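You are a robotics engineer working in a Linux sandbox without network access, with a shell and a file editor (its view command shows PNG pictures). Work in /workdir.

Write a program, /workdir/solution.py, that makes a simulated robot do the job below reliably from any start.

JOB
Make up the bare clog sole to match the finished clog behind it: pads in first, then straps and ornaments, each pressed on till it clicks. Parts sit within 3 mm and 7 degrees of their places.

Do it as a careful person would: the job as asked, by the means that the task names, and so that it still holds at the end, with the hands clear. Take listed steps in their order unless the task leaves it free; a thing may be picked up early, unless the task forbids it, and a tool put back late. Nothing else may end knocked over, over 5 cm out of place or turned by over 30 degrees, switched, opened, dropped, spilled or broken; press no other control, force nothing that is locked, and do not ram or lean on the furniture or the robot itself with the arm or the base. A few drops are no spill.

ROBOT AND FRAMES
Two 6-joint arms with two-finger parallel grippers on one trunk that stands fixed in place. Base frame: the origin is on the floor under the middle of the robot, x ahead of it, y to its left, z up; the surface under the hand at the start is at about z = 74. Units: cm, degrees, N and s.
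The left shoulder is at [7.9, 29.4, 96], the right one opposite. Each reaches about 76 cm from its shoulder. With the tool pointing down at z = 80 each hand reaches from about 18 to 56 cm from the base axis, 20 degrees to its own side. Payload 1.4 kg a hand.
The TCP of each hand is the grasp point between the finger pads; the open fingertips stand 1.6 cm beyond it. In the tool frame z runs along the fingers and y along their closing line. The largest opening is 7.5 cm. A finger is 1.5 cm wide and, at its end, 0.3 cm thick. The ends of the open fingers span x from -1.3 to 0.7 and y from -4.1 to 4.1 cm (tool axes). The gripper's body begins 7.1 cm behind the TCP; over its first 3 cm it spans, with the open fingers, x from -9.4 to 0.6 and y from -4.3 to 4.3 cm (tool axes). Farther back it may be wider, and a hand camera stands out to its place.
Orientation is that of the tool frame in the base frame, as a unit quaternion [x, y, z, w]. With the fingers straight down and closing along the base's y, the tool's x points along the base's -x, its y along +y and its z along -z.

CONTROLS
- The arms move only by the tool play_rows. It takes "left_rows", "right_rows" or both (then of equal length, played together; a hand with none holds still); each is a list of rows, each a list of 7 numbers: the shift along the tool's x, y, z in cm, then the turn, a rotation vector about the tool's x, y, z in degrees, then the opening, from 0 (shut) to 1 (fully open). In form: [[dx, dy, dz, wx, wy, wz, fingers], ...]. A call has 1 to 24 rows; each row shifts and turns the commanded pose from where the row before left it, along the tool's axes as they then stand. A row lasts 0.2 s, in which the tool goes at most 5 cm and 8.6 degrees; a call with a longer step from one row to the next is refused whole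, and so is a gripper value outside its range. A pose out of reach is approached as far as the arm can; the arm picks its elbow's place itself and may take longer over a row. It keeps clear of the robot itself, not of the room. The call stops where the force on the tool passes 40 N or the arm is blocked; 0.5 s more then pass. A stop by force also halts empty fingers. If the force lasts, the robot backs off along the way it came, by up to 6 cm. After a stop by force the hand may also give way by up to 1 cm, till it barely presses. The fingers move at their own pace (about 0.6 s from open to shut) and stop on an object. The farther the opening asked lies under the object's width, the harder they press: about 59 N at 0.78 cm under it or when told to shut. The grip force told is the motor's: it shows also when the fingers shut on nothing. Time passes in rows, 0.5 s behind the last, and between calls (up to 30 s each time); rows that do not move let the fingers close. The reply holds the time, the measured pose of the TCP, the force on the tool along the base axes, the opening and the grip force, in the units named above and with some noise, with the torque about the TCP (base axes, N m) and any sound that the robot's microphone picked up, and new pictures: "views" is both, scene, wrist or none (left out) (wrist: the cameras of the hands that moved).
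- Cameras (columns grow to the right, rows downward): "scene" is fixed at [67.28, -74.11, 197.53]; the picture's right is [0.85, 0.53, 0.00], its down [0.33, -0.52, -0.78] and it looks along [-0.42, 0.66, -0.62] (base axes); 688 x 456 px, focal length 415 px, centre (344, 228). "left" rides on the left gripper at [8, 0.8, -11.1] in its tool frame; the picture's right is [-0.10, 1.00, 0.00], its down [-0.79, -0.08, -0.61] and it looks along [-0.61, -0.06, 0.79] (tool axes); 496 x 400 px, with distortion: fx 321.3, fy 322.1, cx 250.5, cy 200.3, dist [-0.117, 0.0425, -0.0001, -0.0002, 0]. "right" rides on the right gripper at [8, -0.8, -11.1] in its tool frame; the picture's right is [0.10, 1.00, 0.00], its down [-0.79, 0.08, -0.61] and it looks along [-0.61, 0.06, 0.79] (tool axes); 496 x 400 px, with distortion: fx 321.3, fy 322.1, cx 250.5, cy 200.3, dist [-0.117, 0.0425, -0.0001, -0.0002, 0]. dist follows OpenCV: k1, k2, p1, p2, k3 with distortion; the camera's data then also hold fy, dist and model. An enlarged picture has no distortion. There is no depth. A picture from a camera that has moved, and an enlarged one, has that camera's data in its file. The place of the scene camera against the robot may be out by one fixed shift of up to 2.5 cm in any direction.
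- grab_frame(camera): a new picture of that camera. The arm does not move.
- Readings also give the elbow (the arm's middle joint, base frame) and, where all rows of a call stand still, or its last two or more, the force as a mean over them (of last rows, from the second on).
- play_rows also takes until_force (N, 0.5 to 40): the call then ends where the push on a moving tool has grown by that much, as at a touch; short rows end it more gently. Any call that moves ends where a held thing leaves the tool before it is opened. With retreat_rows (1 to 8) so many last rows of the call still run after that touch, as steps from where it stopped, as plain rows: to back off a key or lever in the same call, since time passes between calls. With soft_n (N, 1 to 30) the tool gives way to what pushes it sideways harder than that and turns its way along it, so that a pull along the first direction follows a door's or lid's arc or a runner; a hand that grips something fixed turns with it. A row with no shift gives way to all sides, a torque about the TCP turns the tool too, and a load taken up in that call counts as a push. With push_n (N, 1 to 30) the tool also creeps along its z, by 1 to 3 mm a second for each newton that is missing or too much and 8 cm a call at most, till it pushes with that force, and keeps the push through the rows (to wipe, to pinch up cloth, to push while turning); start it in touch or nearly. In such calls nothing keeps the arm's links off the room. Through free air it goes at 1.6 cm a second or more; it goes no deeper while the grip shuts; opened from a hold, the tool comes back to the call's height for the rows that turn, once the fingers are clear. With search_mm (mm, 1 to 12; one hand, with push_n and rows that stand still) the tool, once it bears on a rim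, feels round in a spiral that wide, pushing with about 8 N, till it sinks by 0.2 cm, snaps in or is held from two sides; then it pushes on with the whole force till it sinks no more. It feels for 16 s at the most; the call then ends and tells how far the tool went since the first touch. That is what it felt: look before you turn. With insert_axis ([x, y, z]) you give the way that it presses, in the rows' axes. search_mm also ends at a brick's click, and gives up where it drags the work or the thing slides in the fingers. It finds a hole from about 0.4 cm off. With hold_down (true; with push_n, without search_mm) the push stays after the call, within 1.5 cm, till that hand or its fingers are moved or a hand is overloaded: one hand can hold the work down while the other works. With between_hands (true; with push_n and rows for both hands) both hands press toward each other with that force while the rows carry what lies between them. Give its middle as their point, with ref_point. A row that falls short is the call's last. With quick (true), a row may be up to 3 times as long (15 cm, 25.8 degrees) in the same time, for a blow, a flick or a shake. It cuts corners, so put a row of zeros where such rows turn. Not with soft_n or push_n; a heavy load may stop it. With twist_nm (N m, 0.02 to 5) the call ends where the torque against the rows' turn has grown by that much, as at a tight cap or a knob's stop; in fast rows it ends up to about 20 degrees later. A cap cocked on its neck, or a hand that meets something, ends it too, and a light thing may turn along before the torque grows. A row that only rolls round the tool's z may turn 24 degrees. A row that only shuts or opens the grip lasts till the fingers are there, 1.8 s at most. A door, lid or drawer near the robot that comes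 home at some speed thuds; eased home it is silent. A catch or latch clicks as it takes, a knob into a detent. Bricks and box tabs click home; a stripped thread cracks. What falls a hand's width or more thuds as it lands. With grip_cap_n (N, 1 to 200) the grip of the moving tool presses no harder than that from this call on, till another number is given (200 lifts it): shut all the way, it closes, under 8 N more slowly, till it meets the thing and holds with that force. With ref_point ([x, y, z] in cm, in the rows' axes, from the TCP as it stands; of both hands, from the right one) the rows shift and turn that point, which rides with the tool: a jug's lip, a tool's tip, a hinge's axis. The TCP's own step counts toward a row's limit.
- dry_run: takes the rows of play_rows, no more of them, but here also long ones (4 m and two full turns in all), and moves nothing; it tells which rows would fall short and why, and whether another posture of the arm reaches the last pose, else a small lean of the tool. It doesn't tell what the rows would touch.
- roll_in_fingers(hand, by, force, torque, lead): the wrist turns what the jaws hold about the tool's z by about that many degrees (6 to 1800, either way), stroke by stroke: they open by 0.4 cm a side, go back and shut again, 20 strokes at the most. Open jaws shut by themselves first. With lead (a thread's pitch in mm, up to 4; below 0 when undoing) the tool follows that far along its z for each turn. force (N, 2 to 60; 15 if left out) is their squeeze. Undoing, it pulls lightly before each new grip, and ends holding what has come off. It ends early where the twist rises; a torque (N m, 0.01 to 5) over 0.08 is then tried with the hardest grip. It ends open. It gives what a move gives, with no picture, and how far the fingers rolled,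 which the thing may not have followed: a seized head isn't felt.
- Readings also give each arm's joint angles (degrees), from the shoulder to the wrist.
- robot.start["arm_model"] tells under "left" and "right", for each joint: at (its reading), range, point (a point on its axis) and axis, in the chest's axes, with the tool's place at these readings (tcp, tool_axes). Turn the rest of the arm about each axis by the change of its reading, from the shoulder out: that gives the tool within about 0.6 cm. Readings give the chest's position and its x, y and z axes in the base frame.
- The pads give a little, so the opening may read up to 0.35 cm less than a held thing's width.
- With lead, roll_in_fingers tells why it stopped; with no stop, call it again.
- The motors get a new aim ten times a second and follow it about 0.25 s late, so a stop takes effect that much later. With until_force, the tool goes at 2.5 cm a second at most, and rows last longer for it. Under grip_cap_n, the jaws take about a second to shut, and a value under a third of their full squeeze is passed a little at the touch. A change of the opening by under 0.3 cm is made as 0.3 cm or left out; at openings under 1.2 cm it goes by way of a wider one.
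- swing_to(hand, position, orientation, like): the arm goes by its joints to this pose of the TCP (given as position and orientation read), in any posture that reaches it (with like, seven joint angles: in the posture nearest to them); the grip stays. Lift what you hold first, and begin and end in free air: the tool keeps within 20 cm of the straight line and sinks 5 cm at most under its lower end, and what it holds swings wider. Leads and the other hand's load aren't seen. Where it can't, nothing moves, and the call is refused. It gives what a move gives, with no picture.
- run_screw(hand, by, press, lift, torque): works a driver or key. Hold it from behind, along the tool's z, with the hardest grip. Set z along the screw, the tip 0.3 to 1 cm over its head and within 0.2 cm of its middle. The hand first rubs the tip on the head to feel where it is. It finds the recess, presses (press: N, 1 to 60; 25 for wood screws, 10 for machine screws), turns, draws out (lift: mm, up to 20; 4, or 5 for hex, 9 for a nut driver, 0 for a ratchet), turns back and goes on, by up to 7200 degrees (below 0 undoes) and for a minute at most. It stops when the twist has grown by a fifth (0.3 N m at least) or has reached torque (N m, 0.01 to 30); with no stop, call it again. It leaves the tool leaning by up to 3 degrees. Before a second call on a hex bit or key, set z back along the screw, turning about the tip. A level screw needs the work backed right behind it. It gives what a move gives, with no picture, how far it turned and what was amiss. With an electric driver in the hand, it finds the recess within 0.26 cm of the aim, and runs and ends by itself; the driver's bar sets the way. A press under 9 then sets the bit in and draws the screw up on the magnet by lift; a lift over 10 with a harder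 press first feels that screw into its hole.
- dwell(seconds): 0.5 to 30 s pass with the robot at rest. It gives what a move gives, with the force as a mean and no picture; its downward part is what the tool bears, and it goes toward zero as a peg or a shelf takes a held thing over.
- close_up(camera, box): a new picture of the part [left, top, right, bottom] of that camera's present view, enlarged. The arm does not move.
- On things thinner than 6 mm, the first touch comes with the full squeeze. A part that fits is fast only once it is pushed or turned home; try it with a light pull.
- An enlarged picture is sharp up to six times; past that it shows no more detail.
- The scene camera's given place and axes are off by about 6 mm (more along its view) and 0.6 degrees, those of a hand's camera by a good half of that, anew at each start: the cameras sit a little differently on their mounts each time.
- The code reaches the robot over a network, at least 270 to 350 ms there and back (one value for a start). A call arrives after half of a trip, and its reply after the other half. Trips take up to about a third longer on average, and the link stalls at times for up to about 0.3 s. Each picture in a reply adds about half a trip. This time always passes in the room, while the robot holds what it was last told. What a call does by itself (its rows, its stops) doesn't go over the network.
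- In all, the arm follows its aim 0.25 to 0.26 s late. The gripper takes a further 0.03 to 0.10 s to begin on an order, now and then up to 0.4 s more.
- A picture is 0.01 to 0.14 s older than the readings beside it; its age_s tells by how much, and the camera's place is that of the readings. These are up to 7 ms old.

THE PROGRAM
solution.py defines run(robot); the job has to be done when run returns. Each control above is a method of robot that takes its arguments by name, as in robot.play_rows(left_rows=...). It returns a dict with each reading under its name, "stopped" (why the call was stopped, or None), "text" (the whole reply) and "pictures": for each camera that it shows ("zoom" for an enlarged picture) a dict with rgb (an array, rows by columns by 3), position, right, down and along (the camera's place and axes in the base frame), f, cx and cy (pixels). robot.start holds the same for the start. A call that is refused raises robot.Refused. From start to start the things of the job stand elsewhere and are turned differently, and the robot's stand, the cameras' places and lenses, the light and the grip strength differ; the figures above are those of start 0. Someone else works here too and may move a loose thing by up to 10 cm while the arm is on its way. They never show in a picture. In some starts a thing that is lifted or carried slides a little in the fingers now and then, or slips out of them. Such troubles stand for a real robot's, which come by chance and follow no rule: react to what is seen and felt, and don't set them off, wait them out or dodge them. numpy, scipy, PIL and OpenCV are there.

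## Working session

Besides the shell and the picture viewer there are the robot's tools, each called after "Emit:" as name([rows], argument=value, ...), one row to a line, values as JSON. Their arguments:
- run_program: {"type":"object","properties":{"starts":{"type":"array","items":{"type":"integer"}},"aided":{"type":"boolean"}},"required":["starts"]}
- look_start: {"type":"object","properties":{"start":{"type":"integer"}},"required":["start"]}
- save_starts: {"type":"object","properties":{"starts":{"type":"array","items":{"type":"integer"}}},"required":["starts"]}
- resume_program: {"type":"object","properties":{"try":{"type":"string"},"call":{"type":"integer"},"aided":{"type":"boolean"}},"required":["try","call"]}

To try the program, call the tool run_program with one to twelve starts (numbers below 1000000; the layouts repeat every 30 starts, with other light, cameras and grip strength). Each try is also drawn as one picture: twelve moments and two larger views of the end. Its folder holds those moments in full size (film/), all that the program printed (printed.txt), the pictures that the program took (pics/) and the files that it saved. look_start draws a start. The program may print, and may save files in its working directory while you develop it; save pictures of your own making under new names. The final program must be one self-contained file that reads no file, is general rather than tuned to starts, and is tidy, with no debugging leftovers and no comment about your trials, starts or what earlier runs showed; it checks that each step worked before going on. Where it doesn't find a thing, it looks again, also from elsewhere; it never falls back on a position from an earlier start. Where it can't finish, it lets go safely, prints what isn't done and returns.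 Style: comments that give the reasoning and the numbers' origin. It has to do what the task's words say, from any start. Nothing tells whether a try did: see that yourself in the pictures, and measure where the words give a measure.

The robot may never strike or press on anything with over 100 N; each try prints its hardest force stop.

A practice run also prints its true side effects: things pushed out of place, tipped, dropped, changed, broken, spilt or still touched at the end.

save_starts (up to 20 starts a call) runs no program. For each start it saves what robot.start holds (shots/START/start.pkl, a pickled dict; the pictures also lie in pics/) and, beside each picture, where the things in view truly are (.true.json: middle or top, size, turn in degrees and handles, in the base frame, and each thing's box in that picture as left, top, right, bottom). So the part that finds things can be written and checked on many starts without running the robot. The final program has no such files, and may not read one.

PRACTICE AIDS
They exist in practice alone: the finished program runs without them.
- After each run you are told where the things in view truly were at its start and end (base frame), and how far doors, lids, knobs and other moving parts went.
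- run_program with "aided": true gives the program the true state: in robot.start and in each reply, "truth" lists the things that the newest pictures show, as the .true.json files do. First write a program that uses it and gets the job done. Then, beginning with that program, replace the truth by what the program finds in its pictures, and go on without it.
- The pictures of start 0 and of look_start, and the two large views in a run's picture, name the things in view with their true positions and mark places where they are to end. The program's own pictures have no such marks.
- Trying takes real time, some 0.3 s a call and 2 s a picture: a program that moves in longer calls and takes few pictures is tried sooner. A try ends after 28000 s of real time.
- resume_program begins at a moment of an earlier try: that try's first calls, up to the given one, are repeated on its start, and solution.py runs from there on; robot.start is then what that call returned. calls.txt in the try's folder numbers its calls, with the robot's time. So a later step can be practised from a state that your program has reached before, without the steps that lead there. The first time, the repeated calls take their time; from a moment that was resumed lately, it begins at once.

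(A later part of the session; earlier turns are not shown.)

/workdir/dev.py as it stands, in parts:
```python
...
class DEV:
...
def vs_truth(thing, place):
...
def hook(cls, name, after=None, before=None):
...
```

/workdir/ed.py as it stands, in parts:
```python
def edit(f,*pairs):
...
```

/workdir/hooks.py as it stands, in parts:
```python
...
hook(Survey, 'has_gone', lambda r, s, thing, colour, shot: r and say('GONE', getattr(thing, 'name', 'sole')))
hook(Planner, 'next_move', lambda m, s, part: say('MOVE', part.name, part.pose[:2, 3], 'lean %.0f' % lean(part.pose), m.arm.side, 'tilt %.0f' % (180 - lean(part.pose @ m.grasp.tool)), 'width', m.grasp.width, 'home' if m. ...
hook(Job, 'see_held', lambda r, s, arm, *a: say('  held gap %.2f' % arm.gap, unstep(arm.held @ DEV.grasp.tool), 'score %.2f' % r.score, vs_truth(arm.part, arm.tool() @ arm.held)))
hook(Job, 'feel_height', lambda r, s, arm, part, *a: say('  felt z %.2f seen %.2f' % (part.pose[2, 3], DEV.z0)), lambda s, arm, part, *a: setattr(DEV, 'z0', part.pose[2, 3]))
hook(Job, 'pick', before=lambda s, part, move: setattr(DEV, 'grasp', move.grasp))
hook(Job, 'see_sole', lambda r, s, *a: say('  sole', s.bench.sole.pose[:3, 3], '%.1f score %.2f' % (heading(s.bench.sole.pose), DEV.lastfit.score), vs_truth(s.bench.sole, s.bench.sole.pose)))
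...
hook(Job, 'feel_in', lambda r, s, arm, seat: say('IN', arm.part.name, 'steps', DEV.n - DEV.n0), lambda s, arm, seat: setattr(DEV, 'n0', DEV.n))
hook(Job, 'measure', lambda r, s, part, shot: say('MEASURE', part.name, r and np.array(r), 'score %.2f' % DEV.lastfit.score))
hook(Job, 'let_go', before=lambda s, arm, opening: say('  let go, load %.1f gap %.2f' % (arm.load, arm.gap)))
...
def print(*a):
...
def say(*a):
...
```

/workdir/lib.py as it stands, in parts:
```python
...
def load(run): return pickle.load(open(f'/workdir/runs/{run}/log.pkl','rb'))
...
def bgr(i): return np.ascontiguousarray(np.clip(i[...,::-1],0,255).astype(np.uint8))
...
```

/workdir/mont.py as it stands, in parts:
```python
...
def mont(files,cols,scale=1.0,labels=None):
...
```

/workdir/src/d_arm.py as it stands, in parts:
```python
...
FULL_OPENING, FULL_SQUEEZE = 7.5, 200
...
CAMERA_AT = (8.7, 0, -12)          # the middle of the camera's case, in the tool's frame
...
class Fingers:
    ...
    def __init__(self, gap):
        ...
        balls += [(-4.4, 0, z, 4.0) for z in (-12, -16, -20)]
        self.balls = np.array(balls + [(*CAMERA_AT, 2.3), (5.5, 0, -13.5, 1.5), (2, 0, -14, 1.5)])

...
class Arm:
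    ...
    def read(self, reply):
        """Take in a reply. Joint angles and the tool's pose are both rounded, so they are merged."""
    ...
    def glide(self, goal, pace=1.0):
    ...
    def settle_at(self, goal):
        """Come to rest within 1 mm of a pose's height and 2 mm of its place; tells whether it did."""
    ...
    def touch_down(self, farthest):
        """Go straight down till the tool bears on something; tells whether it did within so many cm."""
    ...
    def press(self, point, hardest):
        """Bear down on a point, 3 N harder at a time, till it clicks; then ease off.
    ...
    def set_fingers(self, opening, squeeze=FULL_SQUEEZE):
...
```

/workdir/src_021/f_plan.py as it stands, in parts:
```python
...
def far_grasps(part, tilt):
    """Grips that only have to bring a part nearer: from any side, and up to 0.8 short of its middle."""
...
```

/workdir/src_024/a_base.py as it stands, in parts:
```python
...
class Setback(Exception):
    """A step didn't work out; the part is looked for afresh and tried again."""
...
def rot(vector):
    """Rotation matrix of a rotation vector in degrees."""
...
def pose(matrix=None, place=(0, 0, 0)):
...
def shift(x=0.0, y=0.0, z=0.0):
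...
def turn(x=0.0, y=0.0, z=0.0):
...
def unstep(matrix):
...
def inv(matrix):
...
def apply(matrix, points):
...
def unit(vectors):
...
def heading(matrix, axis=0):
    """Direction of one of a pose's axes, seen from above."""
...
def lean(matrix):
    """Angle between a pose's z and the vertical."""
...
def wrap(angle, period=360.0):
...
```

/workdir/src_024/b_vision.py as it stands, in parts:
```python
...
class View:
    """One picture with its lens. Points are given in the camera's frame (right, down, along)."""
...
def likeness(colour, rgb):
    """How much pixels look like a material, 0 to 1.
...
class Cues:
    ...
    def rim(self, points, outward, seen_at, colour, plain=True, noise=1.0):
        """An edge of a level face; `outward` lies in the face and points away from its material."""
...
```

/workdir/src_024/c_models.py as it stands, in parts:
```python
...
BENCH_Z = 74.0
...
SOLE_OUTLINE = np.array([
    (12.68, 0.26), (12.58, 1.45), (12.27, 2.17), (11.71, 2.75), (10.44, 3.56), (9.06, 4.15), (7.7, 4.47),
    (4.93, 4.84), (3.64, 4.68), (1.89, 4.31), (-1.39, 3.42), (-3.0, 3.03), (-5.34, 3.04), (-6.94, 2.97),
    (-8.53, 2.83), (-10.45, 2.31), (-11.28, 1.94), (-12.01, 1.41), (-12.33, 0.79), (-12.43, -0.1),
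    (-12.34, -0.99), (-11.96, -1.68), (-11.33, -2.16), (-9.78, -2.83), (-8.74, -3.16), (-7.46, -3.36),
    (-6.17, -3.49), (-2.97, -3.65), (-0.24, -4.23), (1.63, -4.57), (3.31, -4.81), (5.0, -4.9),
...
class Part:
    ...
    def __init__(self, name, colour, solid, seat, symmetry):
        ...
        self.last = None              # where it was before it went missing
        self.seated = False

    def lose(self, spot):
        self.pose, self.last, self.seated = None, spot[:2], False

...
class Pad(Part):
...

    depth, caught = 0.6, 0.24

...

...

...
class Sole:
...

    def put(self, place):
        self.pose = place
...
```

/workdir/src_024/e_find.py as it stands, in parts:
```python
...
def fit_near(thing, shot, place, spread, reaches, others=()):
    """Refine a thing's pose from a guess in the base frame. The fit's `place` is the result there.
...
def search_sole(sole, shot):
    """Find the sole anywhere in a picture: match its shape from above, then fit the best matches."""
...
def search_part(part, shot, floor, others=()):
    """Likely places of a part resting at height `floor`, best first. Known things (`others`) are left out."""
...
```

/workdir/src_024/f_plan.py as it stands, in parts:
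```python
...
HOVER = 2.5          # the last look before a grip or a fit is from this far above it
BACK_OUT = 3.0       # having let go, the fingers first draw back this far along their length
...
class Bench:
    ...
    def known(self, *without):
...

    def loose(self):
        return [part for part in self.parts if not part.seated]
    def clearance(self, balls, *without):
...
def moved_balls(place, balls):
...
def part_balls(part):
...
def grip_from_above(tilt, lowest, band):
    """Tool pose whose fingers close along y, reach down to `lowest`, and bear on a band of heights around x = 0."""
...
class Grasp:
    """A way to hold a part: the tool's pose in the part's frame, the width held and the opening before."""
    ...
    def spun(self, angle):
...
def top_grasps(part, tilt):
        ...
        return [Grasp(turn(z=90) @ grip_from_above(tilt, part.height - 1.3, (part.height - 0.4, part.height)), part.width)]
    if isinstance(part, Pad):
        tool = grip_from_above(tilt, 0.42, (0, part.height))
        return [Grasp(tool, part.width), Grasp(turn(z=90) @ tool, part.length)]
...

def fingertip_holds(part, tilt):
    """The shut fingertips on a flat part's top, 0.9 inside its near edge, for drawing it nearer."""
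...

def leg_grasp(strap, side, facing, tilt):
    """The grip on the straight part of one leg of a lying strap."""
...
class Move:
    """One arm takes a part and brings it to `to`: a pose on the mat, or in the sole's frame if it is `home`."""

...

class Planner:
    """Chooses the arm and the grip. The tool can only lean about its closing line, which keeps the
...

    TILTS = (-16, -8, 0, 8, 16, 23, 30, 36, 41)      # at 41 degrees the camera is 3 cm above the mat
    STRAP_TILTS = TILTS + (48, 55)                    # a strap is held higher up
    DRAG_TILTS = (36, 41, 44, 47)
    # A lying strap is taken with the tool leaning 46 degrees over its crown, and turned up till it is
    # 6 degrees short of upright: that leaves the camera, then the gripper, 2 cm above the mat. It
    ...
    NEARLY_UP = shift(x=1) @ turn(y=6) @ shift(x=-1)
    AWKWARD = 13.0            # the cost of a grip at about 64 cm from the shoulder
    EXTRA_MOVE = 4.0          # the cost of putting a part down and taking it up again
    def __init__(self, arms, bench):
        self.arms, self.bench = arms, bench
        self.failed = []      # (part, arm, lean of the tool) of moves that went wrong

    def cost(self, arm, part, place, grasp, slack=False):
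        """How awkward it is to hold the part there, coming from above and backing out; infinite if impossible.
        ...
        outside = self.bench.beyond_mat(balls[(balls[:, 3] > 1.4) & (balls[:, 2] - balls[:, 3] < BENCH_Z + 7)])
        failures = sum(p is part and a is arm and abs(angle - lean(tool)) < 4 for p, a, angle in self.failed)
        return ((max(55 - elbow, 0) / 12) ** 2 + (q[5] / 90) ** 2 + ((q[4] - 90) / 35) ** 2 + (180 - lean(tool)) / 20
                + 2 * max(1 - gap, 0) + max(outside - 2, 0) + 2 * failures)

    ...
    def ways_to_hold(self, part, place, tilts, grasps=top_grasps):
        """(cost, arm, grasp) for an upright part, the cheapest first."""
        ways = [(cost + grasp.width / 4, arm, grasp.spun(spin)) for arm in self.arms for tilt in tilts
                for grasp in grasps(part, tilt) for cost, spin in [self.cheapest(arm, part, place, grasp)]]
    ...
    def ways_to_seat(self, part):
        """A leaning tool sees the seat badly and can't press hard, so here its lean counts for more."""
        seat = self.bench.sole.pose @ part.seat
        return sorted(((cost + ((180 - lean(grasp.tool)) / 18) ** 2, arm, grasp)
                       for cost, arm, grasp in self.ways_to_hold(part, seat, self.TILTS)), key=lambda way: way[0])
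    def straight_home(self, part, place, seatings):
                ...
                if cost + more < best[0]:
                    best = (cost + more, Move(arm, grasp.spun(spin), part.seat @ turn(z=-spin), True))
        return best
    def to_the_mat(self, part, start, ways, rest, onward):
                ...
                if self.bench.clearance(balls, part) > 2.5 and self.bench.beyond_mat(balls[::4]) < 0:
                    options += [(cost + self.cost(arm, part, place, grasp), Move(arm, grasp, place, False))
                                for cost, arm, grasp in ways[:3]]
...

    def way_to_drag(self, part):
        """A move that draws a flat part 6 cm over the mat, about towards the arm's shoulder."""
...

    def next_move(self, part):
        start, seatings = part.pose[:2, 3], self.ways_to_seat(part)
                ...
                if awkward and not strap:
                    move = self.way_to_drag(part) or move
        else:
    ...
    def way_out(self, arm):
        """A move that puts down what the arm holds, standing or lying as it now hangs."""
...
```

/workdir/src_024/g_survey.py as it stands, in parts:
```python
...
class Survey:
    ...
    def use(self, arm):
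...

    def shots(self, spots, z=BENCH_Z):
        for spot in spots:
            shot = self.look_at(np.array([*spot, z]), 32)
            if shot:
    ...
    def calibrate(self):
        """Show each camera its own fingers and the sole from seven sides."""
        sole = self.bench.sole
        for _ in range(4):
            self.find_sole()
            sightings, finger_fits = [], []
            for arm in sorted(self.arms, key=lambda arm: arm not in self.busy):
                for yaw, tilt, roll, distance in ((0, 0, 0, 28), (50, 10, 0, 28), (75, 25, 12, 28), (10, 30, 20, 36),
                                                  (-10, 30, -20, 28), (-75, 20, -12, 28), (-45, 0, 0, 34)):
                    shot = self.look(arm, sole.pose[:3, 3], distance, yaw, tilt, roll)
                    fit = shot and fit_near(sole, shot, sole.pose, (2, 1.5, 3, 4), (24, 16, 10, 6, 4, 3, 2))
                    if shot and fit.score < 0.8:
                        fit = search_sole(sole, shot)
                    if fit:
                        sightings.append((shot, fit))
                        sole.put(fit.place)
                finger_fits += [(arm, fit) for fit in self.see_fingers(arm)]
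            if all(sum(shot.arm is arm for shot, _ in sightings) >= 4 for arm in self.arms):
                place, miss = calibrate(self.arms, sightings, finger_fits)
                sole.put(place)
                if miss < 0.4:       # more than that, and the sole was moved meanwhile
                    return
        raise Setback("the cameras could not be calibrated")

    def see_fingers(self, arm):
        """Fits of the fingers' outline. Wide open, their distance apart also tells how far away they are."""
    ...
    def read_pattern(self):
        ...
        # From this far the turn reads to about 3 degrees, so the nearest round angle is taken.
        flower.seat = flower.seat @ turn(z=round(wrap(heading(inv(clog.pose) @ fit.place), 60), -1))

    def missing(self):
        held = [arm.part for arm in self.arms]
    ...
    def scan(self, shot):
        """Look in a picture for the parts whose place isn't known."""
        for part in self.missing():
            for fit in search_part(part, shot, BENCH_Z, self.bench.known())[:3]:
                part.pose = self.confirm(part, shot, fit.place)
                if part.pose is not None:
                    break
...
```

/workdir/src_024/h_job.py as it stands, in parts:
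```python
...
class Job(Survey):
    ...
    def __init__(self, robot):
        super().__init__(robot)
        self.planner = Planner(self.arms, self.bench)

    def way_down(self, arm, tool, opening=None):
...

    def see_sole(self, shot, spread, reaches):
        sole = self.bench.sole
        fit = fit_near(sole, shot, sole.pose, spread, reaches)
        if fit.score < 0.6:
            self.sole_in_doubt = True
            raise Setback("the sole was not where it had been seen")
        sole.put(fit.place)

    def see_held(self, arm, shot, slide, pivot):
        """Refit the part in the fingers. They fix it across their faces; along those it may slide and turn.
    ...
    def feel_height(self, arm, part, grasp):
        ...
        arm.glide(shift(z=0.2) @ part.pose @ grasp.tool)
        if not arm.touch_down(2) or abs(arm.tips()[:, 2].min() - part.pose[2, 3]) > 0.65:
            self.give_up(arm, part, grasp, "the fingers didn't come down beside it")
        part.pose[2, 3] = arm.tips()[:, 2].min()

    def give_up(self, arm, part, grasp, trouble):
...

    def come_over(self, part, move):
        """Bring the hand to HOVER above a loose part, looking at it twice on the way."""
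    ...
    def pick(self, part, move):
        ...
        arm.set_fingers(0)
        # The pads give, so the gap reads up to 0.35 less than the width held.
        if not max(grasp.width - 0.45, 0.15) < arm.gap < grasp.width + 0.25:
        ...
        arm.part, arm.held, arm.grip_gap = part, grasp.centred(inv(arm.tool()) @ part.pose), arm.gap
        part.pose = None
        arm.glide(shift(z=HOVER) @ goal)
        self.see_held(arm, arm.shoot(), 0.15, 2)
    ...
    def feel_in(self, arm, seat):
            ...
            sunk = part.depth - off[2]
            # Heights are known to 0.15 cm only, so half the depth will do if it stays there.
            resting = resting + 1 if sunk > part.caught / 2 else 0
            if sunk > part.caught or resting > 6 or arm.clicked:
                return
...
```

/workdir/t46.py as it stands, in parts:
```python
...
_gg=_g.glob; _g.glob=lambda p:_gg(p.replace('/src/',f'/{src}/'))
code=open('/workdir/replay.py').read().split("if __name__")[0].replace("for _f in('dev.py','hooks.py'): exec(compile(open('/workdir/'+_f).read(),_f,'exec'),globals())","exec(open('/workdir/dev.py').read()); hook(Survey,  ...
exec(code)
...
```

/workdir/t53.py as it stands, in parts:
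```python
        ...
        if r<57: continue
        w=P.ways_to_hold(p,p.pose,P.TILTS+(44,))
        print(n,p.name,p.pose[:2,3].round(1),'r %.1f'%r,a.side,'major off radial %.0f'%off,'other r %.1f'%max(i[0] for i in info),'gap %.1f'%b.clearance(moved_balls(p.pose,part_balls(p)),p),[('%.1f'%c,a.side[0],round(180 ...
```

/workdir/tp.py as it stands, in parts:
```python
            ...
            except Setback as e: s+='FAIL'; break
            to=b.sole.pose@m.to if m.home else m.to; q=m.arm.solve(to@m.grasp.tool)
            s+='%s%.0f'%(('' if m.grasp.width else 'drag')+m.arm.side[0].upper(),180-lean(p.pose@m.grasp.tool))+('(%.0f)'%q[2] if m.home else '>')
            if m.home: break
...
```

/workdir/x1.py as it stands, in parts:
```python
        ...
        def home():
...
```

```bash
cd /workdir && grep -vE "confirm" runs/025_start19/log.txt | cut -c1-150 | awk '/cam z/{n++; if(n%3==0||$NF>2.5)print; next}{print}' | head -80; ls runs/025_start19
```

```text
[5 9s] find_sole [52.74  9.96 75.73] -87.1
[44 68s] calib miss 0.11 n 14 scores [1.0, 1.0, 1.0, 1.0, 0.99, 0.98, 0.99, 1.0, 0.98, 0.97, 0.97, 1.0, 1.0, 1.0] fing [0.93, 0.9] vs truth [ 0.43 -0.
[44 68s]     left [-0.02  0.17 -0.18 -3.7   0.8   0.42] [-1.37 -0.6   0.23] [ 0.15  0.11  0.16 -0.18  0.11  0.06]
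[44 68s]     right [-0.41  0.37  0.13 -0.24  0.2  -0.85] [-0.04 -0.21  0.2 ] [ 0.34 -0.28 -0.26  0.03  0.28  0.18]
[50 83s] PATTERN [78.67 10.1  81.1 ] -91.4 [('bra', 'blu', 0.0), ('bra', 'yel', 0.0), ('flo', 'red', -30.0)]
[67 100s] tilt 52 gap 4.401897868398001 [56.   32.   76.97]
[72 111s]    cam z 3.29 tips 1.26 lean 51.8 load 3.0
[74 113s]    cam z 2.98 tips 1.07 lean 52.3 load 1.0
[76 115s]    cam z 2.71 tips 0.72 lean 52.0 load 2.8
[77 116s]    cam z 2.60 tips 0.60 lean 52.0 load 1.8
[80 119s]    cam z 2.31 tips 0.31 lean 52.0 load 1.1
[83 122s]    cam z 1.94 tips -0.10 lean 51.8 load 2.0
[86 125s]    cam z 1.84 tips -0.13 lean 52.1 load 6.1
[88 127s] tilt 58 gap 4.474470349489901 [56.   32.   78.52]
[96 138s]    cam z 3.00 tips 2.68 lean 58.0 load 1.1
[99 141s]    cam z 2.94 tips 2.68 lean 58.3 load 0.8
[102 144s]    cam z 2.67 tips 2.24 lean 57.7 load -0.2
[105 148s]    cam z 2.14 tips 1.74 lean 57.8 load 2.5
[106 148s]    cam z 1.94 tips 1.56 lean 57.8 load 3.5
[108 151s]    cam z 1.70 tips 1.27 lean 57.7 load 3.5
[111 154s]    cam z 1.37 tips 1.04 lean 58.1 load 1.5
[113 156s]    cam z 1.10 tips 0.69 lean 57.7 load 2.6
[114 157s]    cam z 1.00 tips 0.58 lean 57.7 load 2.2
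[115 158s]    cam z 0.98 tips 0.59 lean 57.8 load 3.8
[116 159s]    cam z 0.98 tips 0.58 lean 57.8 load 6.7
[118 161s] tilt 64 gap 4.53819224770206 [56.   32.   80.06]
[124 171s]    cam z 3.44 tips 4.80 lean 64.2 load 1.7
[127 174s]    cam z 3.24 tips 4.71 lean 64.6 load 0.0
[130 177s]    cam z 3.02 tips 4.36 lean 64.1 load 1.4
[133 180s]    cam z 2.39 tips 3.55 lean 63.4 load 3.1
[134 181s]    cam z 2.22 tips 3.34 lean 63.3 load 2.7
[135 182s]    cam z 1.97 tips 3.37 lean 64.3 load 2.6
[136 183s]    cam z 1.87 tips 3.23 lean 64.2 load 1.6
[137 184s]    cam z 1.76 tips 3.09 lean 64.0 load 2.7
[139 186s]    cam z 1.54 tips 2.78 lean 63.7 load 1.8
[142 189s]    cam z 1.08 tips 2.38 lean 63.9 load 1.9
[143 190s]    cam z 1.08 tips 2.38 lean 63.9 load 3.4
[144 191s]    cam z 1.08 tips 2.38 lean 64.0 load 5.5
[145 192s]    cam z 1.07 tips 2.37 lean 63.9 load 5.9
[146 193s]    cam z 1.07 tips 2.36 lean 63.9 load 5.4
[147 194s]    cam z 1.07 tips 2.36 lean 63.9 load 7.9
[151 204s] PRINT Not done: long pad, round pad, yellow strap, red strap, blue strap, brass ornament, brass ornament, flower ornament.
calls.txt
cam52.png
cam58.png
cam64.png
film
film.png
log.txt
pics
printed.txt
replies.pkl
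solution.py
```

```bash
cd /workdir && python3 - <<'EOF'
from ed import edit
edit('src/d_arm.py',("[(*CAMERA_AT, 2.3),","[(*CAMERA_AT, 1.7),"))
edit('src/f_plan.py',
(("def fingertip_holds","def leg_grasp"),'''def far_grasps(part, tilt, short):
    """Low grips on a flat part from any side, `short` of its middle. They only do for drawing it nearer."""
    tool = shift(-short * part.width) @ grip_from_above(tilt, 0.15, (0, part.height))
    return [Grasp(turn(z=spin) @ tool, np.ptp((part.rim[0] @ rot((0, 0, spin)))[:, 1]))
            for spin in range(0, part.symmetry, 10)]


'''),
(('''    """One arm takes a part and brings it''','''class Planner'''),'''    """One arm takes a part and brings it to `to`: a pose in the sole's frame, or else one on the mat."""

    def __init__(self, kind, arm, grasp, to):
        self.kind, self.arm, self.grasp, self.to = kind, arm, grasp, to      # the kind is seat, carry or pull


'''),
(("    TILTS = (-16","    # A lying strap is taken"),'''    TILTS = (-16, -8, 0, 8, 16, 23, 30, 35, 39, 43, 47)      # at 47 degrees the camera is 2 cm above the mat
    STRAP_TILTS = TILTS + (52, 57)                            # a strap is held higher up
'''),
("Move(arm, grasp.spun(spin), part.seat @ turn(z=-spin), True)","Move(\"seat\", arm, grasp.spun(spin), part.seat @ turn(z=-spin))"),
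("Move(arm, grasp, place, False)","Move(\"carry\", arm, grasp, place)"),
(("    def way_to_drag","    def next_move"),'''    def way_to_pull(self, part):
        """A move that draws a flat part up to 6 cm over the mat, about towards the arm's shoulder."""
        for short in (0, 0.1, 0.2):
            ways = self.ways_to_hold(part, part.pose, self.TILTS[-4:], lambda *given: far_grasps(*given, short))
            for length, swerve in ((k, a) for k in (6, 4, 2) for a in (0, -25, 25, -50, 50)):
                for _, arm, grasp in ways[:4]:
                    towards = rot((0, 0, swerve)) @ unit((arm.points[0] - part.pose[:3, 3]) * (1, 1, 0))
                    places = [shift(*towards * k) @ part.pose for k in range(2, length + 1, 2)]
                    if all(self.bench.clearance(moved_balls(place, part_balls(part)), part) > 1
                           and self.cost(arm, part, place, grasp) < np.inf for place in places):
                        return Move("pull", arm, grasp, places[-1])
        return None

'''),
("move = self.way_to_drag(part) or move","move = self.way_to_pull(part) or move"),
)
edit('tp.py',("to=b.sole.pose@m.to if m.home else m.to","m.home=m.kind=='seat'; to=b.sole.pose@m.to if m.home else m.to"),("('' if m.grasp.width else 'drag')","('pull' if m.kind=='pull' else '')"))
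edit('t53.py',("P.TILTS+(44,)","P.TILTS"))
edit('hooks.py',("'home' if m.home else 'to %s","'home' if m.kind == 'seat' else m.kind + ' to %s"))
EOF
python3 t53.py; timeout 500 python3 tp.py 8 13 19 21 25
```

```text
0 round pad [58.7 -0.8] r 60.3 right major off radial 14 other r 61.0 gap 5.8 [('2.9', 'r', 35, 4.2, 57), ('3.1', 'r', 39, 4.2, 66), ('3.3', 'l', 35, 5.0, 52)]
4 round pad [57.9 -6. ] r 57.2 right major off radial 44 other r 63.2 gap 6.7 [('3.5', 'l', 43, 5.0, 59), ('3.7', 'l', 39, 5.0, 49), ('3.7', 'l', 47, 5.0, 66)]
8 round pad [61.2  0.3] r 62.7 left major off radial -83 other r 63.0 gap 3.3 [('3.7', 'l', 39, 5.0, 54), ('4.6', 'l', 35, 5.0, 42), ('6.6', 'r', 47, 4.2, 47)]
13 round pad [65.2 -9.7] r 62.6 right major off radial 87 other r 71.3 gap 3.2 [('3.3', 'r', 39, 5.0, 55), ('3.5', 'r', 43, 5.0, 64), ('3.7', 'r', 47, 5.0, 71)]
15 round pad [60.7 -5.8] r 59.8 right major off radial 66 other r 65.4 gap 7.8 [('3.2', 'r', 35, 5.0, 56), ('3.5', 'r', 39, 5.0, 64), ('3.7', 'r', 43, 5.0, 71)]
18 round pad [ 62.7 -18.8] r 57.8 right major off radial 80 other r 74.8 gap 8.1 [('2.8', 'r', 30, 5.0, 60), ('3.0', 'r', 35, 5.0, 71), ('3.3', 'r', 39, 5.0, 78)]
19 long pad [65.2  3.1] r 65.0 left major off radial -56 other r 67.8 gap 4.0 []
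21 round pad [64.6 -2.9] r 64.6 right major off radial 34 other r 67.2 gap 7.4 [('5.6', 'l', 47, 5.0, 44), ('9.8', 'r', 47, 4.2, 43), ('13.6', 'r', 43, 4.2, 29)]
22 round pad [59.7  0.7] r 61.2 left major off radial -20 other r 61.9 gap 4.7 [('3.3', 'r', 39, 5.0, 58), ('3.4', 'l', 35, 4.2, 49), ('3.5', 'r', 43, 5.0, 66)]
24 round pad [ 62.8 -17.1] r 58.3 right major off radial 53 other r 73.8 gap 5.6 [('3.6', 'r', 35, 5.0, 58), ('3.9', 'r', 39, 5.0, 65), ('3.9', 'r', 30, 5.0, 47)]
25 round pad [65.7  4.4] r 64.9 left major off radial 88 other r 68.9 gap 3.7 [('6.7', 'l', 39, 5.0, 36)]
29 round pad [57.  -0.4] r 59.0 right major off radial 77 other r 59.4 gap 4.5 [('2.9', 'r', 30, 5.0, 53), ('3.1', 'r', 35, 5.0, 65), ('3.3', 'r', 39, 5.0, 72)]
8 sole [47. 16.] -90 lo:L23(87) ro:L35(126) ye:L16(81) re:L46>L0(60) bl:L0>R46>L0(66) br:L0(62) br:L0(57) fl:L0(67) 13s
13 sole [59.  8.] -94 lo:R43(49) ro:R39>L23(55) ye:L35(42) re:L47(77) bl:L30(53) br:L30(53) br:R35(55) fl:L39(53) 12s
19 sole [54.  8.] -86 lo:pullL39>L35(73) ro:R8>L8(55) ye:L30(51) re:L23(50) bl:L16(45) br:L23(64) br:L30(55) fl:L23(49) 11s
21 sole [59. 18.] -107 lo:L39(91) ro:L47(97) ye:L35(83) re:L30(75) bl:L23(59) br:L23(56) br:L23(57) fl:L16(51) 7s
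25 sole [54. 15.] -84 lo:L30(78) ro:L39(111) ye:L23(54) re:L8>R46>L23(66) bl:L16(61) br:L35(94) br:L23(53) ? 9s
```

```bash
cd /workdir && cat > t54.py <<'EOF'
from lib import *
ims=[]
for run in ['020_start0','020_start2','020_start3','021_start21','021_start24','024_start25']:
    R=pickle.load(open(f'runs/{run}/replies.pkl','rb'))
    P=[d['pictures'] for nm,kw,d in R if nm=='grab_frame'][-1]; p=list(P.values())[0]; p={**p,'rgb':cv2.imdecode(p['rgb'],1)}
    v=View(p); r,g,b=np.moveaxis(v.rgb,-1,0); t=r+g+b+30; warm,sunny=(r-g)/t,(g-b)/t
    d=np.clip((sunny-warm+.1)/.4,0,1)*255; d=cv2.applyColorMap(d.astype(np.uint8),cv2.COLORMAP_TURBO)
    y=cv2.cvtColor((likeness('yellow',v.rgb)*255).astype(np.uint8),cv2.COLOR_GRAY2BGR)
    ims+=[bgr(v.rgb),d,y]
cv2.imwrite('v/a.png',mont(ims,6,.55,['']*len(ims)))
EOF
python3 t54.py
```

```text
(no output)
```

View /workdir/v/a.png

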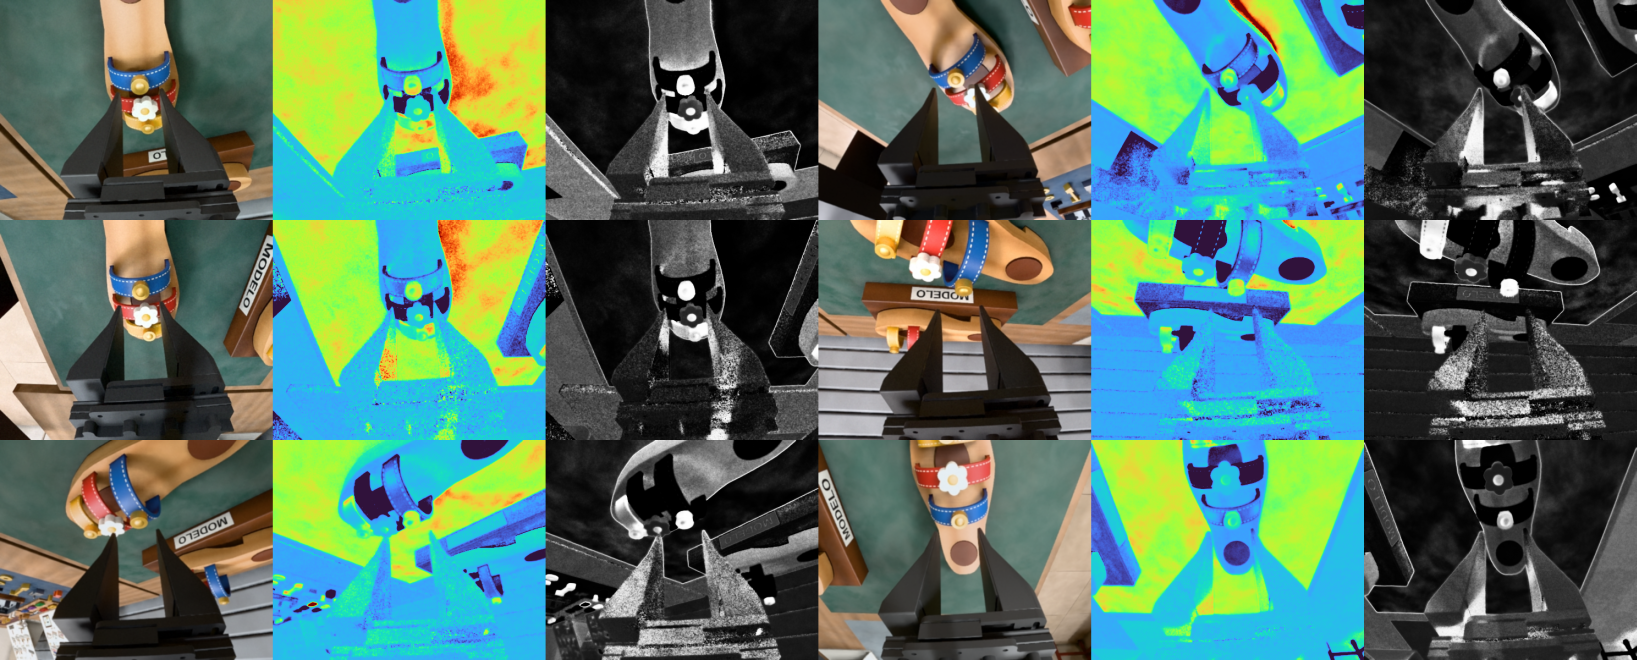

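```bash
cd /workdir && grep -H "MEASURE.*pad" runs/02*/log.txt | cut -c6-120; grep -E "off|IN|touch_down|PRESS|MEASURE|PRINT|let go" runs/024_start13/log.txt | sed -n '1,200p' | grep -n "IN \|PRESS\|MEASURE\|PRINT" | head; cat t43.py
```

```text
020_start0/log.txt:[137 184s] MEASURE long pad None score 0.00
020_start0/log.txt:[141 189s] MEASURE long pad [0.11 0.83] score 0.88
020_start0/log.txt:[337 409s] MEASURE round pad None score 0.00
020_start0/log.txt:[341 413s] MEASURE round pad [0.13 6.09] score 0.99
020_start0/log.txt:[399 478s] MEASURE round pad None score 0.00
020_start0/log.txt:[403 482s] MEASURE round pad [0.11 2.37] score 0.96
020_start2/log.txt:[126 176s] MEASURE long pad None score 0.00
020_start2/log.txt:[130 183s] MEASURE long pad [0.11 0.88] score 0.90
020_start2/log.txt:[196 259s] MEASURE round pad None score 0.00
020_start2/log.txt:[200 264s] MEASURE round pad [0.06 0.93] score 0.90
020_start3/log.txt:[127 173s] MEASURE long pad None score 0.00
020_start3/log.txt:[131 179s] MEASURE long pad [0.14 1.  ] score 0.99
020_start3/log.txt:[234 310s] MEASURE round pad None score 0.00
020_start3/log.txt:[238 314s] MEASURE round pad [0.06 1.89] score 0.88
021_start21/log.txt:[312 409s] MEASURE long pad [0.14 0.51] score 0.98
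021_start21/log.txt:[470 609s] MEASURE round pad [0.16 0.1 ] score 0.97
021_start24/log.txt:[183 224s] MEASURE long pad [0.11 0.93] score 0.98
021_start24/log.txt:[391 475s] MEASURE round pad [0.15 0.58] score 0.99
021_start25/log.txt:[145 185s] MEASURE long pad [0.12 0.43] score 0.98
024_start13/log.txt:[133 187s] MEASURE long pad None score 0.39
024_start13/log.txt:[137 193s] MEASURE long pad None score 0.53
024_start21/log.txt:[211 272s] MEASURE long pad None score 0.24
024_start21/log.txt:[214 276s] MEASURE long pad None score 0.08
024_start25/log.txt:[136 176s] MEASURE long pad [0.14 0.71] score 0.98
024_start25/log.txt:[249 305s] MEASURE round pad [0.07 2.3 ] score 0.99
12:[111 159s] IN long pad steps 13
16:[130 185s] PRESS [6, 10, 10, 14, 16, 0] no click STOPPED
17:[133 187s] MEASURE long pad None score 0.39
18:[137 193s] MEASURE long pad None score 0.53
19:[137 193s] PRINT The long pad: it doesn't sit right.
22:[168 237s] PRINT The long pad: the fingers didn't shut on it as they should.
23:[217 313s] PRINT The long pad: it is nowhere to be seen.
24:[261 383s] PRINT The long pad: it is nowhere to be seen.
25:[305 453s] PRINT The long pad: it is nowhere to be seen.
26:[349 523s] PRINT The long pad: it is nowhere to be seen.
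import pickle,sys,re,glob
for run in sys.argv[1:]:
  for d in sorted(glob.glob(f'runs/{run}*')):
    R=pickle.load(open(d+'/replies.pkl','rb')); L=open(d+'/log.txt').read().split('\n')
    for i,l in enumerate(L):
        m=re.match(r'\[(\d+) .*IN (\w+) pad',l)
        if m:
            n=int(m[1]); end=[int(re.match(r'\[(\d+)',k)[1]) for k in L[i:] if 'MEASURE' in k][0]; s=[];last=None
            for j in range(n-3,end+1):
                t=[t for t in R[j][2].get('truth') or [] if m[2] in t['name']]
                if t and (t[0]['centre'][2],t[0]['tilt'])!=last:
                    last=(t[0]['centre'][2],t[0]['tilt']); side=[k for k in R[j][1] if k.endswith('_rows')]
                    s.append('%+d:%.1f/%d'%(j-n,*last)+(' F%.0f g%.1f'%(R[j][2][side[0][:-5]+'_wrist_force'][2],R[j][2][side[0][:-5]+'_grip_width']) if side else ''))
            print(d[5:],m[2],re.sub(' +',' ',L[i-1])[-52:],' | '.join(s))
```

```bash
cd /workdir && python3 - <<'EOF'
from ed import edit
edit('src/f_plan.py',
("ways = [(cost + grasp.width / 4, arm, grasp.spun(spin)) for arm in self.arms for tilt in tilts",
 "ways = [(cost + grasp.width - part.width, arm, grasp.spun(spin)) for arm in self.arms for tilt in tilts"),
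('''        """(cost, arm, grasp) for an upright part, the cheapest first."""''','''        """(cost, arm, grasp) for an upright part, the cheapest first. An oval held by its ends is apt to spin out."""'''),
("((180 - lean(grasp.tool)) / 18) ** 2","((180 - lean(grasp.tool)) / 19) ** 3"),
("    AWKWARD = 13.0            # the cost of a grip at about 64 cm from the shoulder","    AWKWARD = 12.0            # the cost of a grip with the arm all but stretched"),
("""    def loose(self):""","""    def in_recess(self, part):
        \"\"\"Whether it is a pad that lies near enough to its seat to have sunk in, at least on one side.\"\"\"
        return isinstance(part, Pad) and np.linalg.norm((self.sole.pose @ part.seat - part.pose)[:2, 3]) < 1.5

    def loose(self):"""),
)
edit('src/c_models.py',
("""        self.seated = False

    def lose""","""        self.handled = False          # once it has been in the fingers, it may turn up on the sole too
        self.seated = self.done = False

    def lose"""),
("self.pose, self.last, self.seated = None, spot[:2], False","self.pose, self.last, self.seated, self.done = None, spot[:2], False, False"),
("depth, caught = 0.6, 0.24","depth, caught = 0.6, 0.28"),
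("""    def put(self, place):""","""    def bears(self, place):
        return cv2.pointPolygonTest(SOLE_OUTLINE.astype(np.float32), tuple((inv(self.pose) @ place)[:2, 3]), False) > 0

    def put(self, place):"""),
)
edit('src/g_survey.py',
("""    def shots(self, spots, z=BENCH_Z):
        for spot in spots:
            shot = self.look_at(np.array([*spot, z]), 32)""","""    def shots(self, spots, z=BENCH_Z, distance=32):
        for spot in spots:
            shot = self.look_at(np.array([*spot, z]), distance)"""),
(("""        for part in self.missing():
            for fit in search_part(part, shot, BENCH_Z""","""                part.pose = self.confirm(part, shot, fit.place)
                if part.pose is not None:"""),"""        bench, sole = self.bench, self.bench.sole
        for part in self.missing():
            fits = search_part(part, shot, BENCH_Z, bench.known())[:3]
            if part.handled:
                floor = sole.pose[2, 3] - isinstance(part, Pad) * part.depth / 2
                fits = [fit for fit in search_part(part, shot, floor, bench.known(sole)) if sole.bears(fit.place)][:2] + fits
            for fit in fits:
"""),
(('''        """Show each camera its own fingers''','''    def see_fingers'''),'''        """Show each camera its own fingers and the sole from seven sides."""
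        sole, sightings, finger_fits = self.bench.sole, [], []
        for arm in sorted(self.arms, key=lambda arm: arm not in self.busy):
            for yaw, tilt, roll, distance in ((0, 0, 0, 28), (50, 10, 0, 28), (75, 25, 12, 28), (10, 30, 20, 36),
                                              (-10, 30, -20, 28), (-75, 20, -12, 28), (-45, 0, 0, 34)):
                shot = self.look(arm, sole.pose[:3, 3], distance, yaw, tilt, roll)
                fit = shot and fit_near(sole, shot, sole.pose, (2, 1.5, 3, 4), (24, 16, 10, 6, 4, 3, 2))
                if shot and fit.score < 0.8:
                    fit = search_sole(sole, shot)
                if fit:
                    sightings.append((shot, fit))
                    sole.put(fit.place)
            finger_fits += [(arm, fit) for fit in self.see_fingers(arm)]
        if min(sum(shot.arm is arm for shot, _ in sightings) for arm in self.arms) < 4 or len(finger_fits) < 2:
            raise Setback("too few of the pictures could be made out")
        place, miss = calibrate(self.arms, sightings, finger_fits)
        sole.put(place)
        if miss > 0.35:      # good pictures agree within 0.2
            raise Setback("the pictures don't agree")
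        return True

'''),
("""round(wrap(heading(inv(clog.pose) @ fit.place), 60), -1))
""","""round(wrap(heading(inv(clog.pose) @ fit.place), 60), -1))
        return True
"""),
)
edit('src/h_job.py',
(("    def see_sole","    def see_held"),'''    def see_sole(self, shot, spread, reaches):
        sole = self.bench.sole
        fit = fit_near(sole, shot, sole.pose, spread, reaches)
        if fit.score < 0.6:
            raise Setback("the sole was not where it had been seen")
        sole.put(fit.place)

'''),
("""        if not arm.touch_down(2) or abs(arm.tips()[:, 2].min() - part.pose[2, 3]) > 0.65:
            self.give_up(arm, part, grasp, "the fingers didn't come down beside it")
        part.pose[2, 3] = arm.tips()[:, 2].min()
""","""        touched, felt = arm.touch_down(2), arm.tips()[:, 2].min() - self.bench.in_recess(part) * part.depth / 2
        if not touched or abs(felt - part.pose[2, 3]) > 0.65:
            self.give_up(arm, part, grasp, "the fingers didn't come down beside it")
        part.pose[2, 3] = felt
"""),
(("    def come_over","        # The pads give"),'''    def grip(self, part, move, squeeze):
        """Come down on a loose part, looking at it twice on the way, and shut the fingers."""
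        arm, grasp, planned = move.arm, move.grasp, part.pose
        arm.clicked = False
        self.sight(part, self.approach(arm, planned @ grasp.tool, grasp.opening), planned)
        self.sight(part, self.descend(arm, part, part.pose, grasp), part.pose)
        if isinstance(part, Strap):
            arm.glide(part.pose @ grasp.tool)
        else:
            self.feel_height(arm, part, grasp)
        if not arm.settle_at(part.pose @ grasp.tool):
            self.give_up(arm, part, grasp, "the fingers didn't come to rest beside it")
        arm.set_fingers(0, squeeze)
        part.handled = True

    def pull(self, part, move):
        """Draw a far part nearer, just clear of the mat. The grip is light, so that it isn't squeezed out."""
        arm = move.arm
        self.grip(part, move, 12)
        way = shift(*(move.to - part.pose)[:2, 3], 0.3)
        part.lose(move.to[:3, 3])
        arm.glide(way @ arm.tool(), 0.5)
        self.let_go(arm, move.grasp.opening)

    def pick(self, part, move):
        arm, grasp = move.arm, move.grasp
        self.grip(part, move, FULL_SQUEEZE)
'''),
("""        part.pose = None
        arm.glide(shift(z=HOVER) @ goal)""","""        goal, part.pose = shift(z=HOVER) @ part.pose @ grasp.tool, None
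        arm.glide(goal)"""),
("""            # Heights are known to 0.15 cm only, so half the depth will do if it stays there.
            resting = resting + 1 if sunk > part.caught / 2 else 0
            if sunk > part.caught or resting > 6 or arm.clicked:""","""            # Heights are known to 0.15 cm only, so half the depth will do if it stays there. A pad can
            # jam aslant at that depth, so it is worked for longer.
            resting = resting + 1 if sunk > part.caught / 2 else 0
            if sunk > part.caught or resting > (18 if isinstance(part, Pad) else 6) or arm.clicked:"""),
(("""        if isinstance(part, Pad):
            self.press_pad(arm, move)""",None),'''        if not isinstance(part, Pad):
            arm.press(apply(arm.tool(), arm.held[:3, 3]), 30)
            if not arm.clicked:
                arm.glide(above(HOVER) @ inv(arm.held), 0.4)
                raise Setback("it didn't click")
        part.seated = True
        sole.put(sole.pose)
        self.let_go(arm, move.grasp.opening)
        part.done = arm.clicked

    def lies_flat(self, pad):
        """Look whether a pad is in its recess. On the rim it is 0.6 too high, or leans by 6 degrees or more."""
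        for shot in self.shots([pad.pose[:2, 3]], pad.pose[2, 3], 23):
            pad.seated = True
            self.see_sole(shot, (1, 0.3, 0.7, 3), (20, 14, 10, 6, 4, 3, 2))
            # Its outline can't tell a lean from a turn, so it is fitted level; if it leans, the fit is poor.
            zoom = self.close_up(shot, pad, pad.pose)
            fit = fit_near(pad, zoom, pad.pose, (0.3, 0.02, 0.1, 4), (24, 16, 10, 6, 4, 3, 2))
            off = unstep(inv(pad.pose) @ fit.place)
            if fit.score > 0.7 and np.linalg.norm(off[:3]) < 0.22 and abs(off[5]) < 4:
                return True
            pad.lose(pad.pose[:3, 3])
            self.scan(shot)
        return False

    def press_pad(self, pad):
        """The fingers that hold a pad come to rest on the sole, so it is pressed afterwards, with their shut tips."""
        _, arm, grasp = self.planner.ways_to_seat(pad)[0]
        self.see_sole(self.approach(arm, pad.pose @ grasp.tool, 0), (0.7, 0.3, 0.7, 2), (14, 10, 6, 4, 3, 2))
        self.descend(arm, pad, pad.pose, grasp)
        middle, tips = apply(pad.pose, (0, 0, pad.height)), arm.tips()
        goal = shift(*(middle - (*tips.mean(0)[:2], tips[:, 2].min()))) @ arm.tool()
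        arm.glide(shift(z=0.6) @ goal)
        arm.clicked = False
        if not arm.touch_down(1.5):
            raise Setback("the fingertips didn't meet it")
        arm.press(middle, 18)
        arm.glide(goal @ shift(z=-BACK_OUT))

    def free_hands(self):
        for arm in self.arms:
            if arm.part:
                self.put_down(self.planner.way_out(arm))
        return True

    def advance(self, part):
        """Make the next move with a part, from how things now are; tells whether it is then home."""
        self.free_hands()
        self.find_parts(part)
        if self.bench.in_recess(part) and self.lies_flat(part):
            self.press_pad(part)
            part.done = self.lies_flat(part)
            return part.done
        self.find_parts(part)
        move = self.planner.next_move(part)
        self.planner.tried.append((part, move.arm, lean(move.grasp.tool)))
        if move.kind == "pull":
            self.pull(part, move)
        else:
            self.pick(part, move)
            (self.seat if move.kind == "seat" else self.put_down)(move)
        return part.done

    def persist(self, name, attempt, times):
        """Repeat an attempt till it tells that it is done. A setback may have shifted the sole, so that is found afresh."""
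        for _ in range(times):
            try:
                if self.sole_in_doubt:
                    self.find_sole()
                if attempt():
                    return
            except (Setback, self.refused) as trouble:
                print(f"{name}: {trouble}.")
                self.sole_in_doubt = True
        raise Setback(f"{name} is given up")

    def make_up_clog(self):
        bench = self.bench
        self.persist("The calibration", self.calibrate, 4)
        self.persist("The pattern", self.read_pattern, 3)
        # Low straps go before high ones, and so do their ornaments: then the fingers have most room.
        for part in bench.pads + bench.straps + sorted(bench.ornaments, key=lambda ornament: ornament.strap.height):
            self.persist("The " + part.name, lambda: self.advance(part), 16)

    def put_down_all(self):
        self.sole_in_doubt = False
        self.persist("Putting down", self.free_hands, 3)

    def park(self):
        self.use(None)


def run(robot):
    job = Job(robot)
    for stage in (job.make_up_clog, job.put_down_all, job.park):
        try:
            stage()
        except (Setback, robot.Refused) as trouble:
            print(f"{trouble}.")
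    left = [part.name for part in job.bench.parts if not part.done]
    print("Not done: " + ", ".join(left) + "." if left else "The clog is made up.")
'''),
("""        self.planner = Planner(self.arms, self.bench)
""","""        self.planner, self.refused = Planner(self.arms, self.bench), robot.Refused
"""),
)
edit('src/f_plan.py',
("        self.failed = []      # (part, arm, lean of the tool) of moves that went wrong","        self.tried = []       # (part, arm, lean of the tool) of moves made; a second try had better differ"),
("failures = sum(p is part and a is arm and abs(angle - lean(tool)) < 4 for p, a, angle in self.failed)","repeats = sum(p is part and a is arm and abs(angle - lean(tool)) < 4 for p, a, angle in self.tried)"),
("2 * failures)","2 * repeats)"),
)
EOF
grep -n "failed\|tried" src/*.py
```

```text
src/a_base.py:15:    """A step didn't work out; the part is looked for afresh and tried again."""
src/e_find.py:39:    best, tried = None, []
src/e_find.py:41:        if len(tried) < 5 and not any(abs(wrap(yaw - a)) < 15 and np.linalg.norm(spot - b) < 4 for a, b in tried):
src/e_find.py:42:            tried.append((yaw, spot))
src/f_plan.py:167:        self.tried = []       # (part, arm, lean of the tool) of moves made; a second try had better differ
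src/f_plan.py:186:        repeats = sum(p is part and a is arm and abs(angle - lean(tool)) < 4 for p, a, angle in self.tried)
src/h_job.py:252:        self.planner.tried.append((part, move.arm, lean(move.grasp.tool)))
```

```bash
cd /workdir && python3 - <<'EOF'
from ed import edit
edit('src/f_plan.py',
("        self.tried = []       # (part, arm, lean of the tool) of moves made; a second try had better differ","        self.failed = []      # (part, arm, lean of the tool) of moves that went wrong; the next had better differ"),
("repeats = sum(p is part and a is arm and abs(angle - lean(tool)) < 4 for p, a, angle in self.tried)","failures = sum(p is part and a is arm and abs(angle - lean(tool)) < 3 for p, a, angle in self.failed)"),
("2 * repeats)","2 * failures)"),
)
edit('src/h_job.py',
(("        self.planner.tried.append","        return part.done\n\n    def persist"),'''        try:
            if move.kind == "pull":
                self.pull(part, move)
            else:
                self.pick(part, move)
                (self.seat if move.kind == "seat" else self.put_down)(move)
        except Setback:
            self.planner.failed.append((part, move.arm, lean(move.grasp.tool)))
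            raise
'''))
s=open('hooks.py').read()
s=s.replace("hook(Job, 'measure', lambda r, s, part, shot: say('MEASURE', part.name, r and np.array(r), 'score %.2f' % DEV.lastfit.score))",
"hook(Job, 'lies_flat', lambda r, s, pad: say('MEASURE', pad.name, r, *([unstep(inv(pad.pose) @ DEV.lastfit.place), 'score %.2f' % DEV.lastfit.score] if r else [])))")
s=s.replace("hook(Job, 'pick', before=lambda s, part, move:","hook(Job, 'grip', before=lambda s, part, move, *a:")
s+="hook(Job, 'grip', lambda r, s, part, move, *a: say('  gripped gap %.2f of %.2f' % (move.arm.gap, move.grasp.width), vs_truth(part, part.pose)))\n"
open('hooks.py','w').write(s)
EOF
./build.sh dev; cat runs/025_start19/printed.txt | cut -c1-300; tail -3 runs/025_start19/calls.txt; ls runs/025_start19/film runs/025_start19/pics | head -30
```

```text
[151] Not done: long pad, round pad, yellow strap, red strap, blue strap, brass ornament, brass ornament, flower ornament.
[151] cpu 9
149 196.6 s play_rows
150 199.1 s play_rows
151 203.5 s play_rows
runs/025_start19/film:
00_0s.png
01_18s.png
02_30s.png
03_52s.png
04_65s.png
05_87s.png
06_100s.png
07_118s.png
08_134s.png
09_158s.png
10_178s.png
11_204s.png

runs/025_start19/pics:
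000_left.json
000_left.png
000_right.json
000_right.png
000_scene.json
000_scene.png
004_left.json
004_left.png
006_left.json
006_left.png
009_left.json
009_left.png
011_left.json
011_left.png
014_left.json
```

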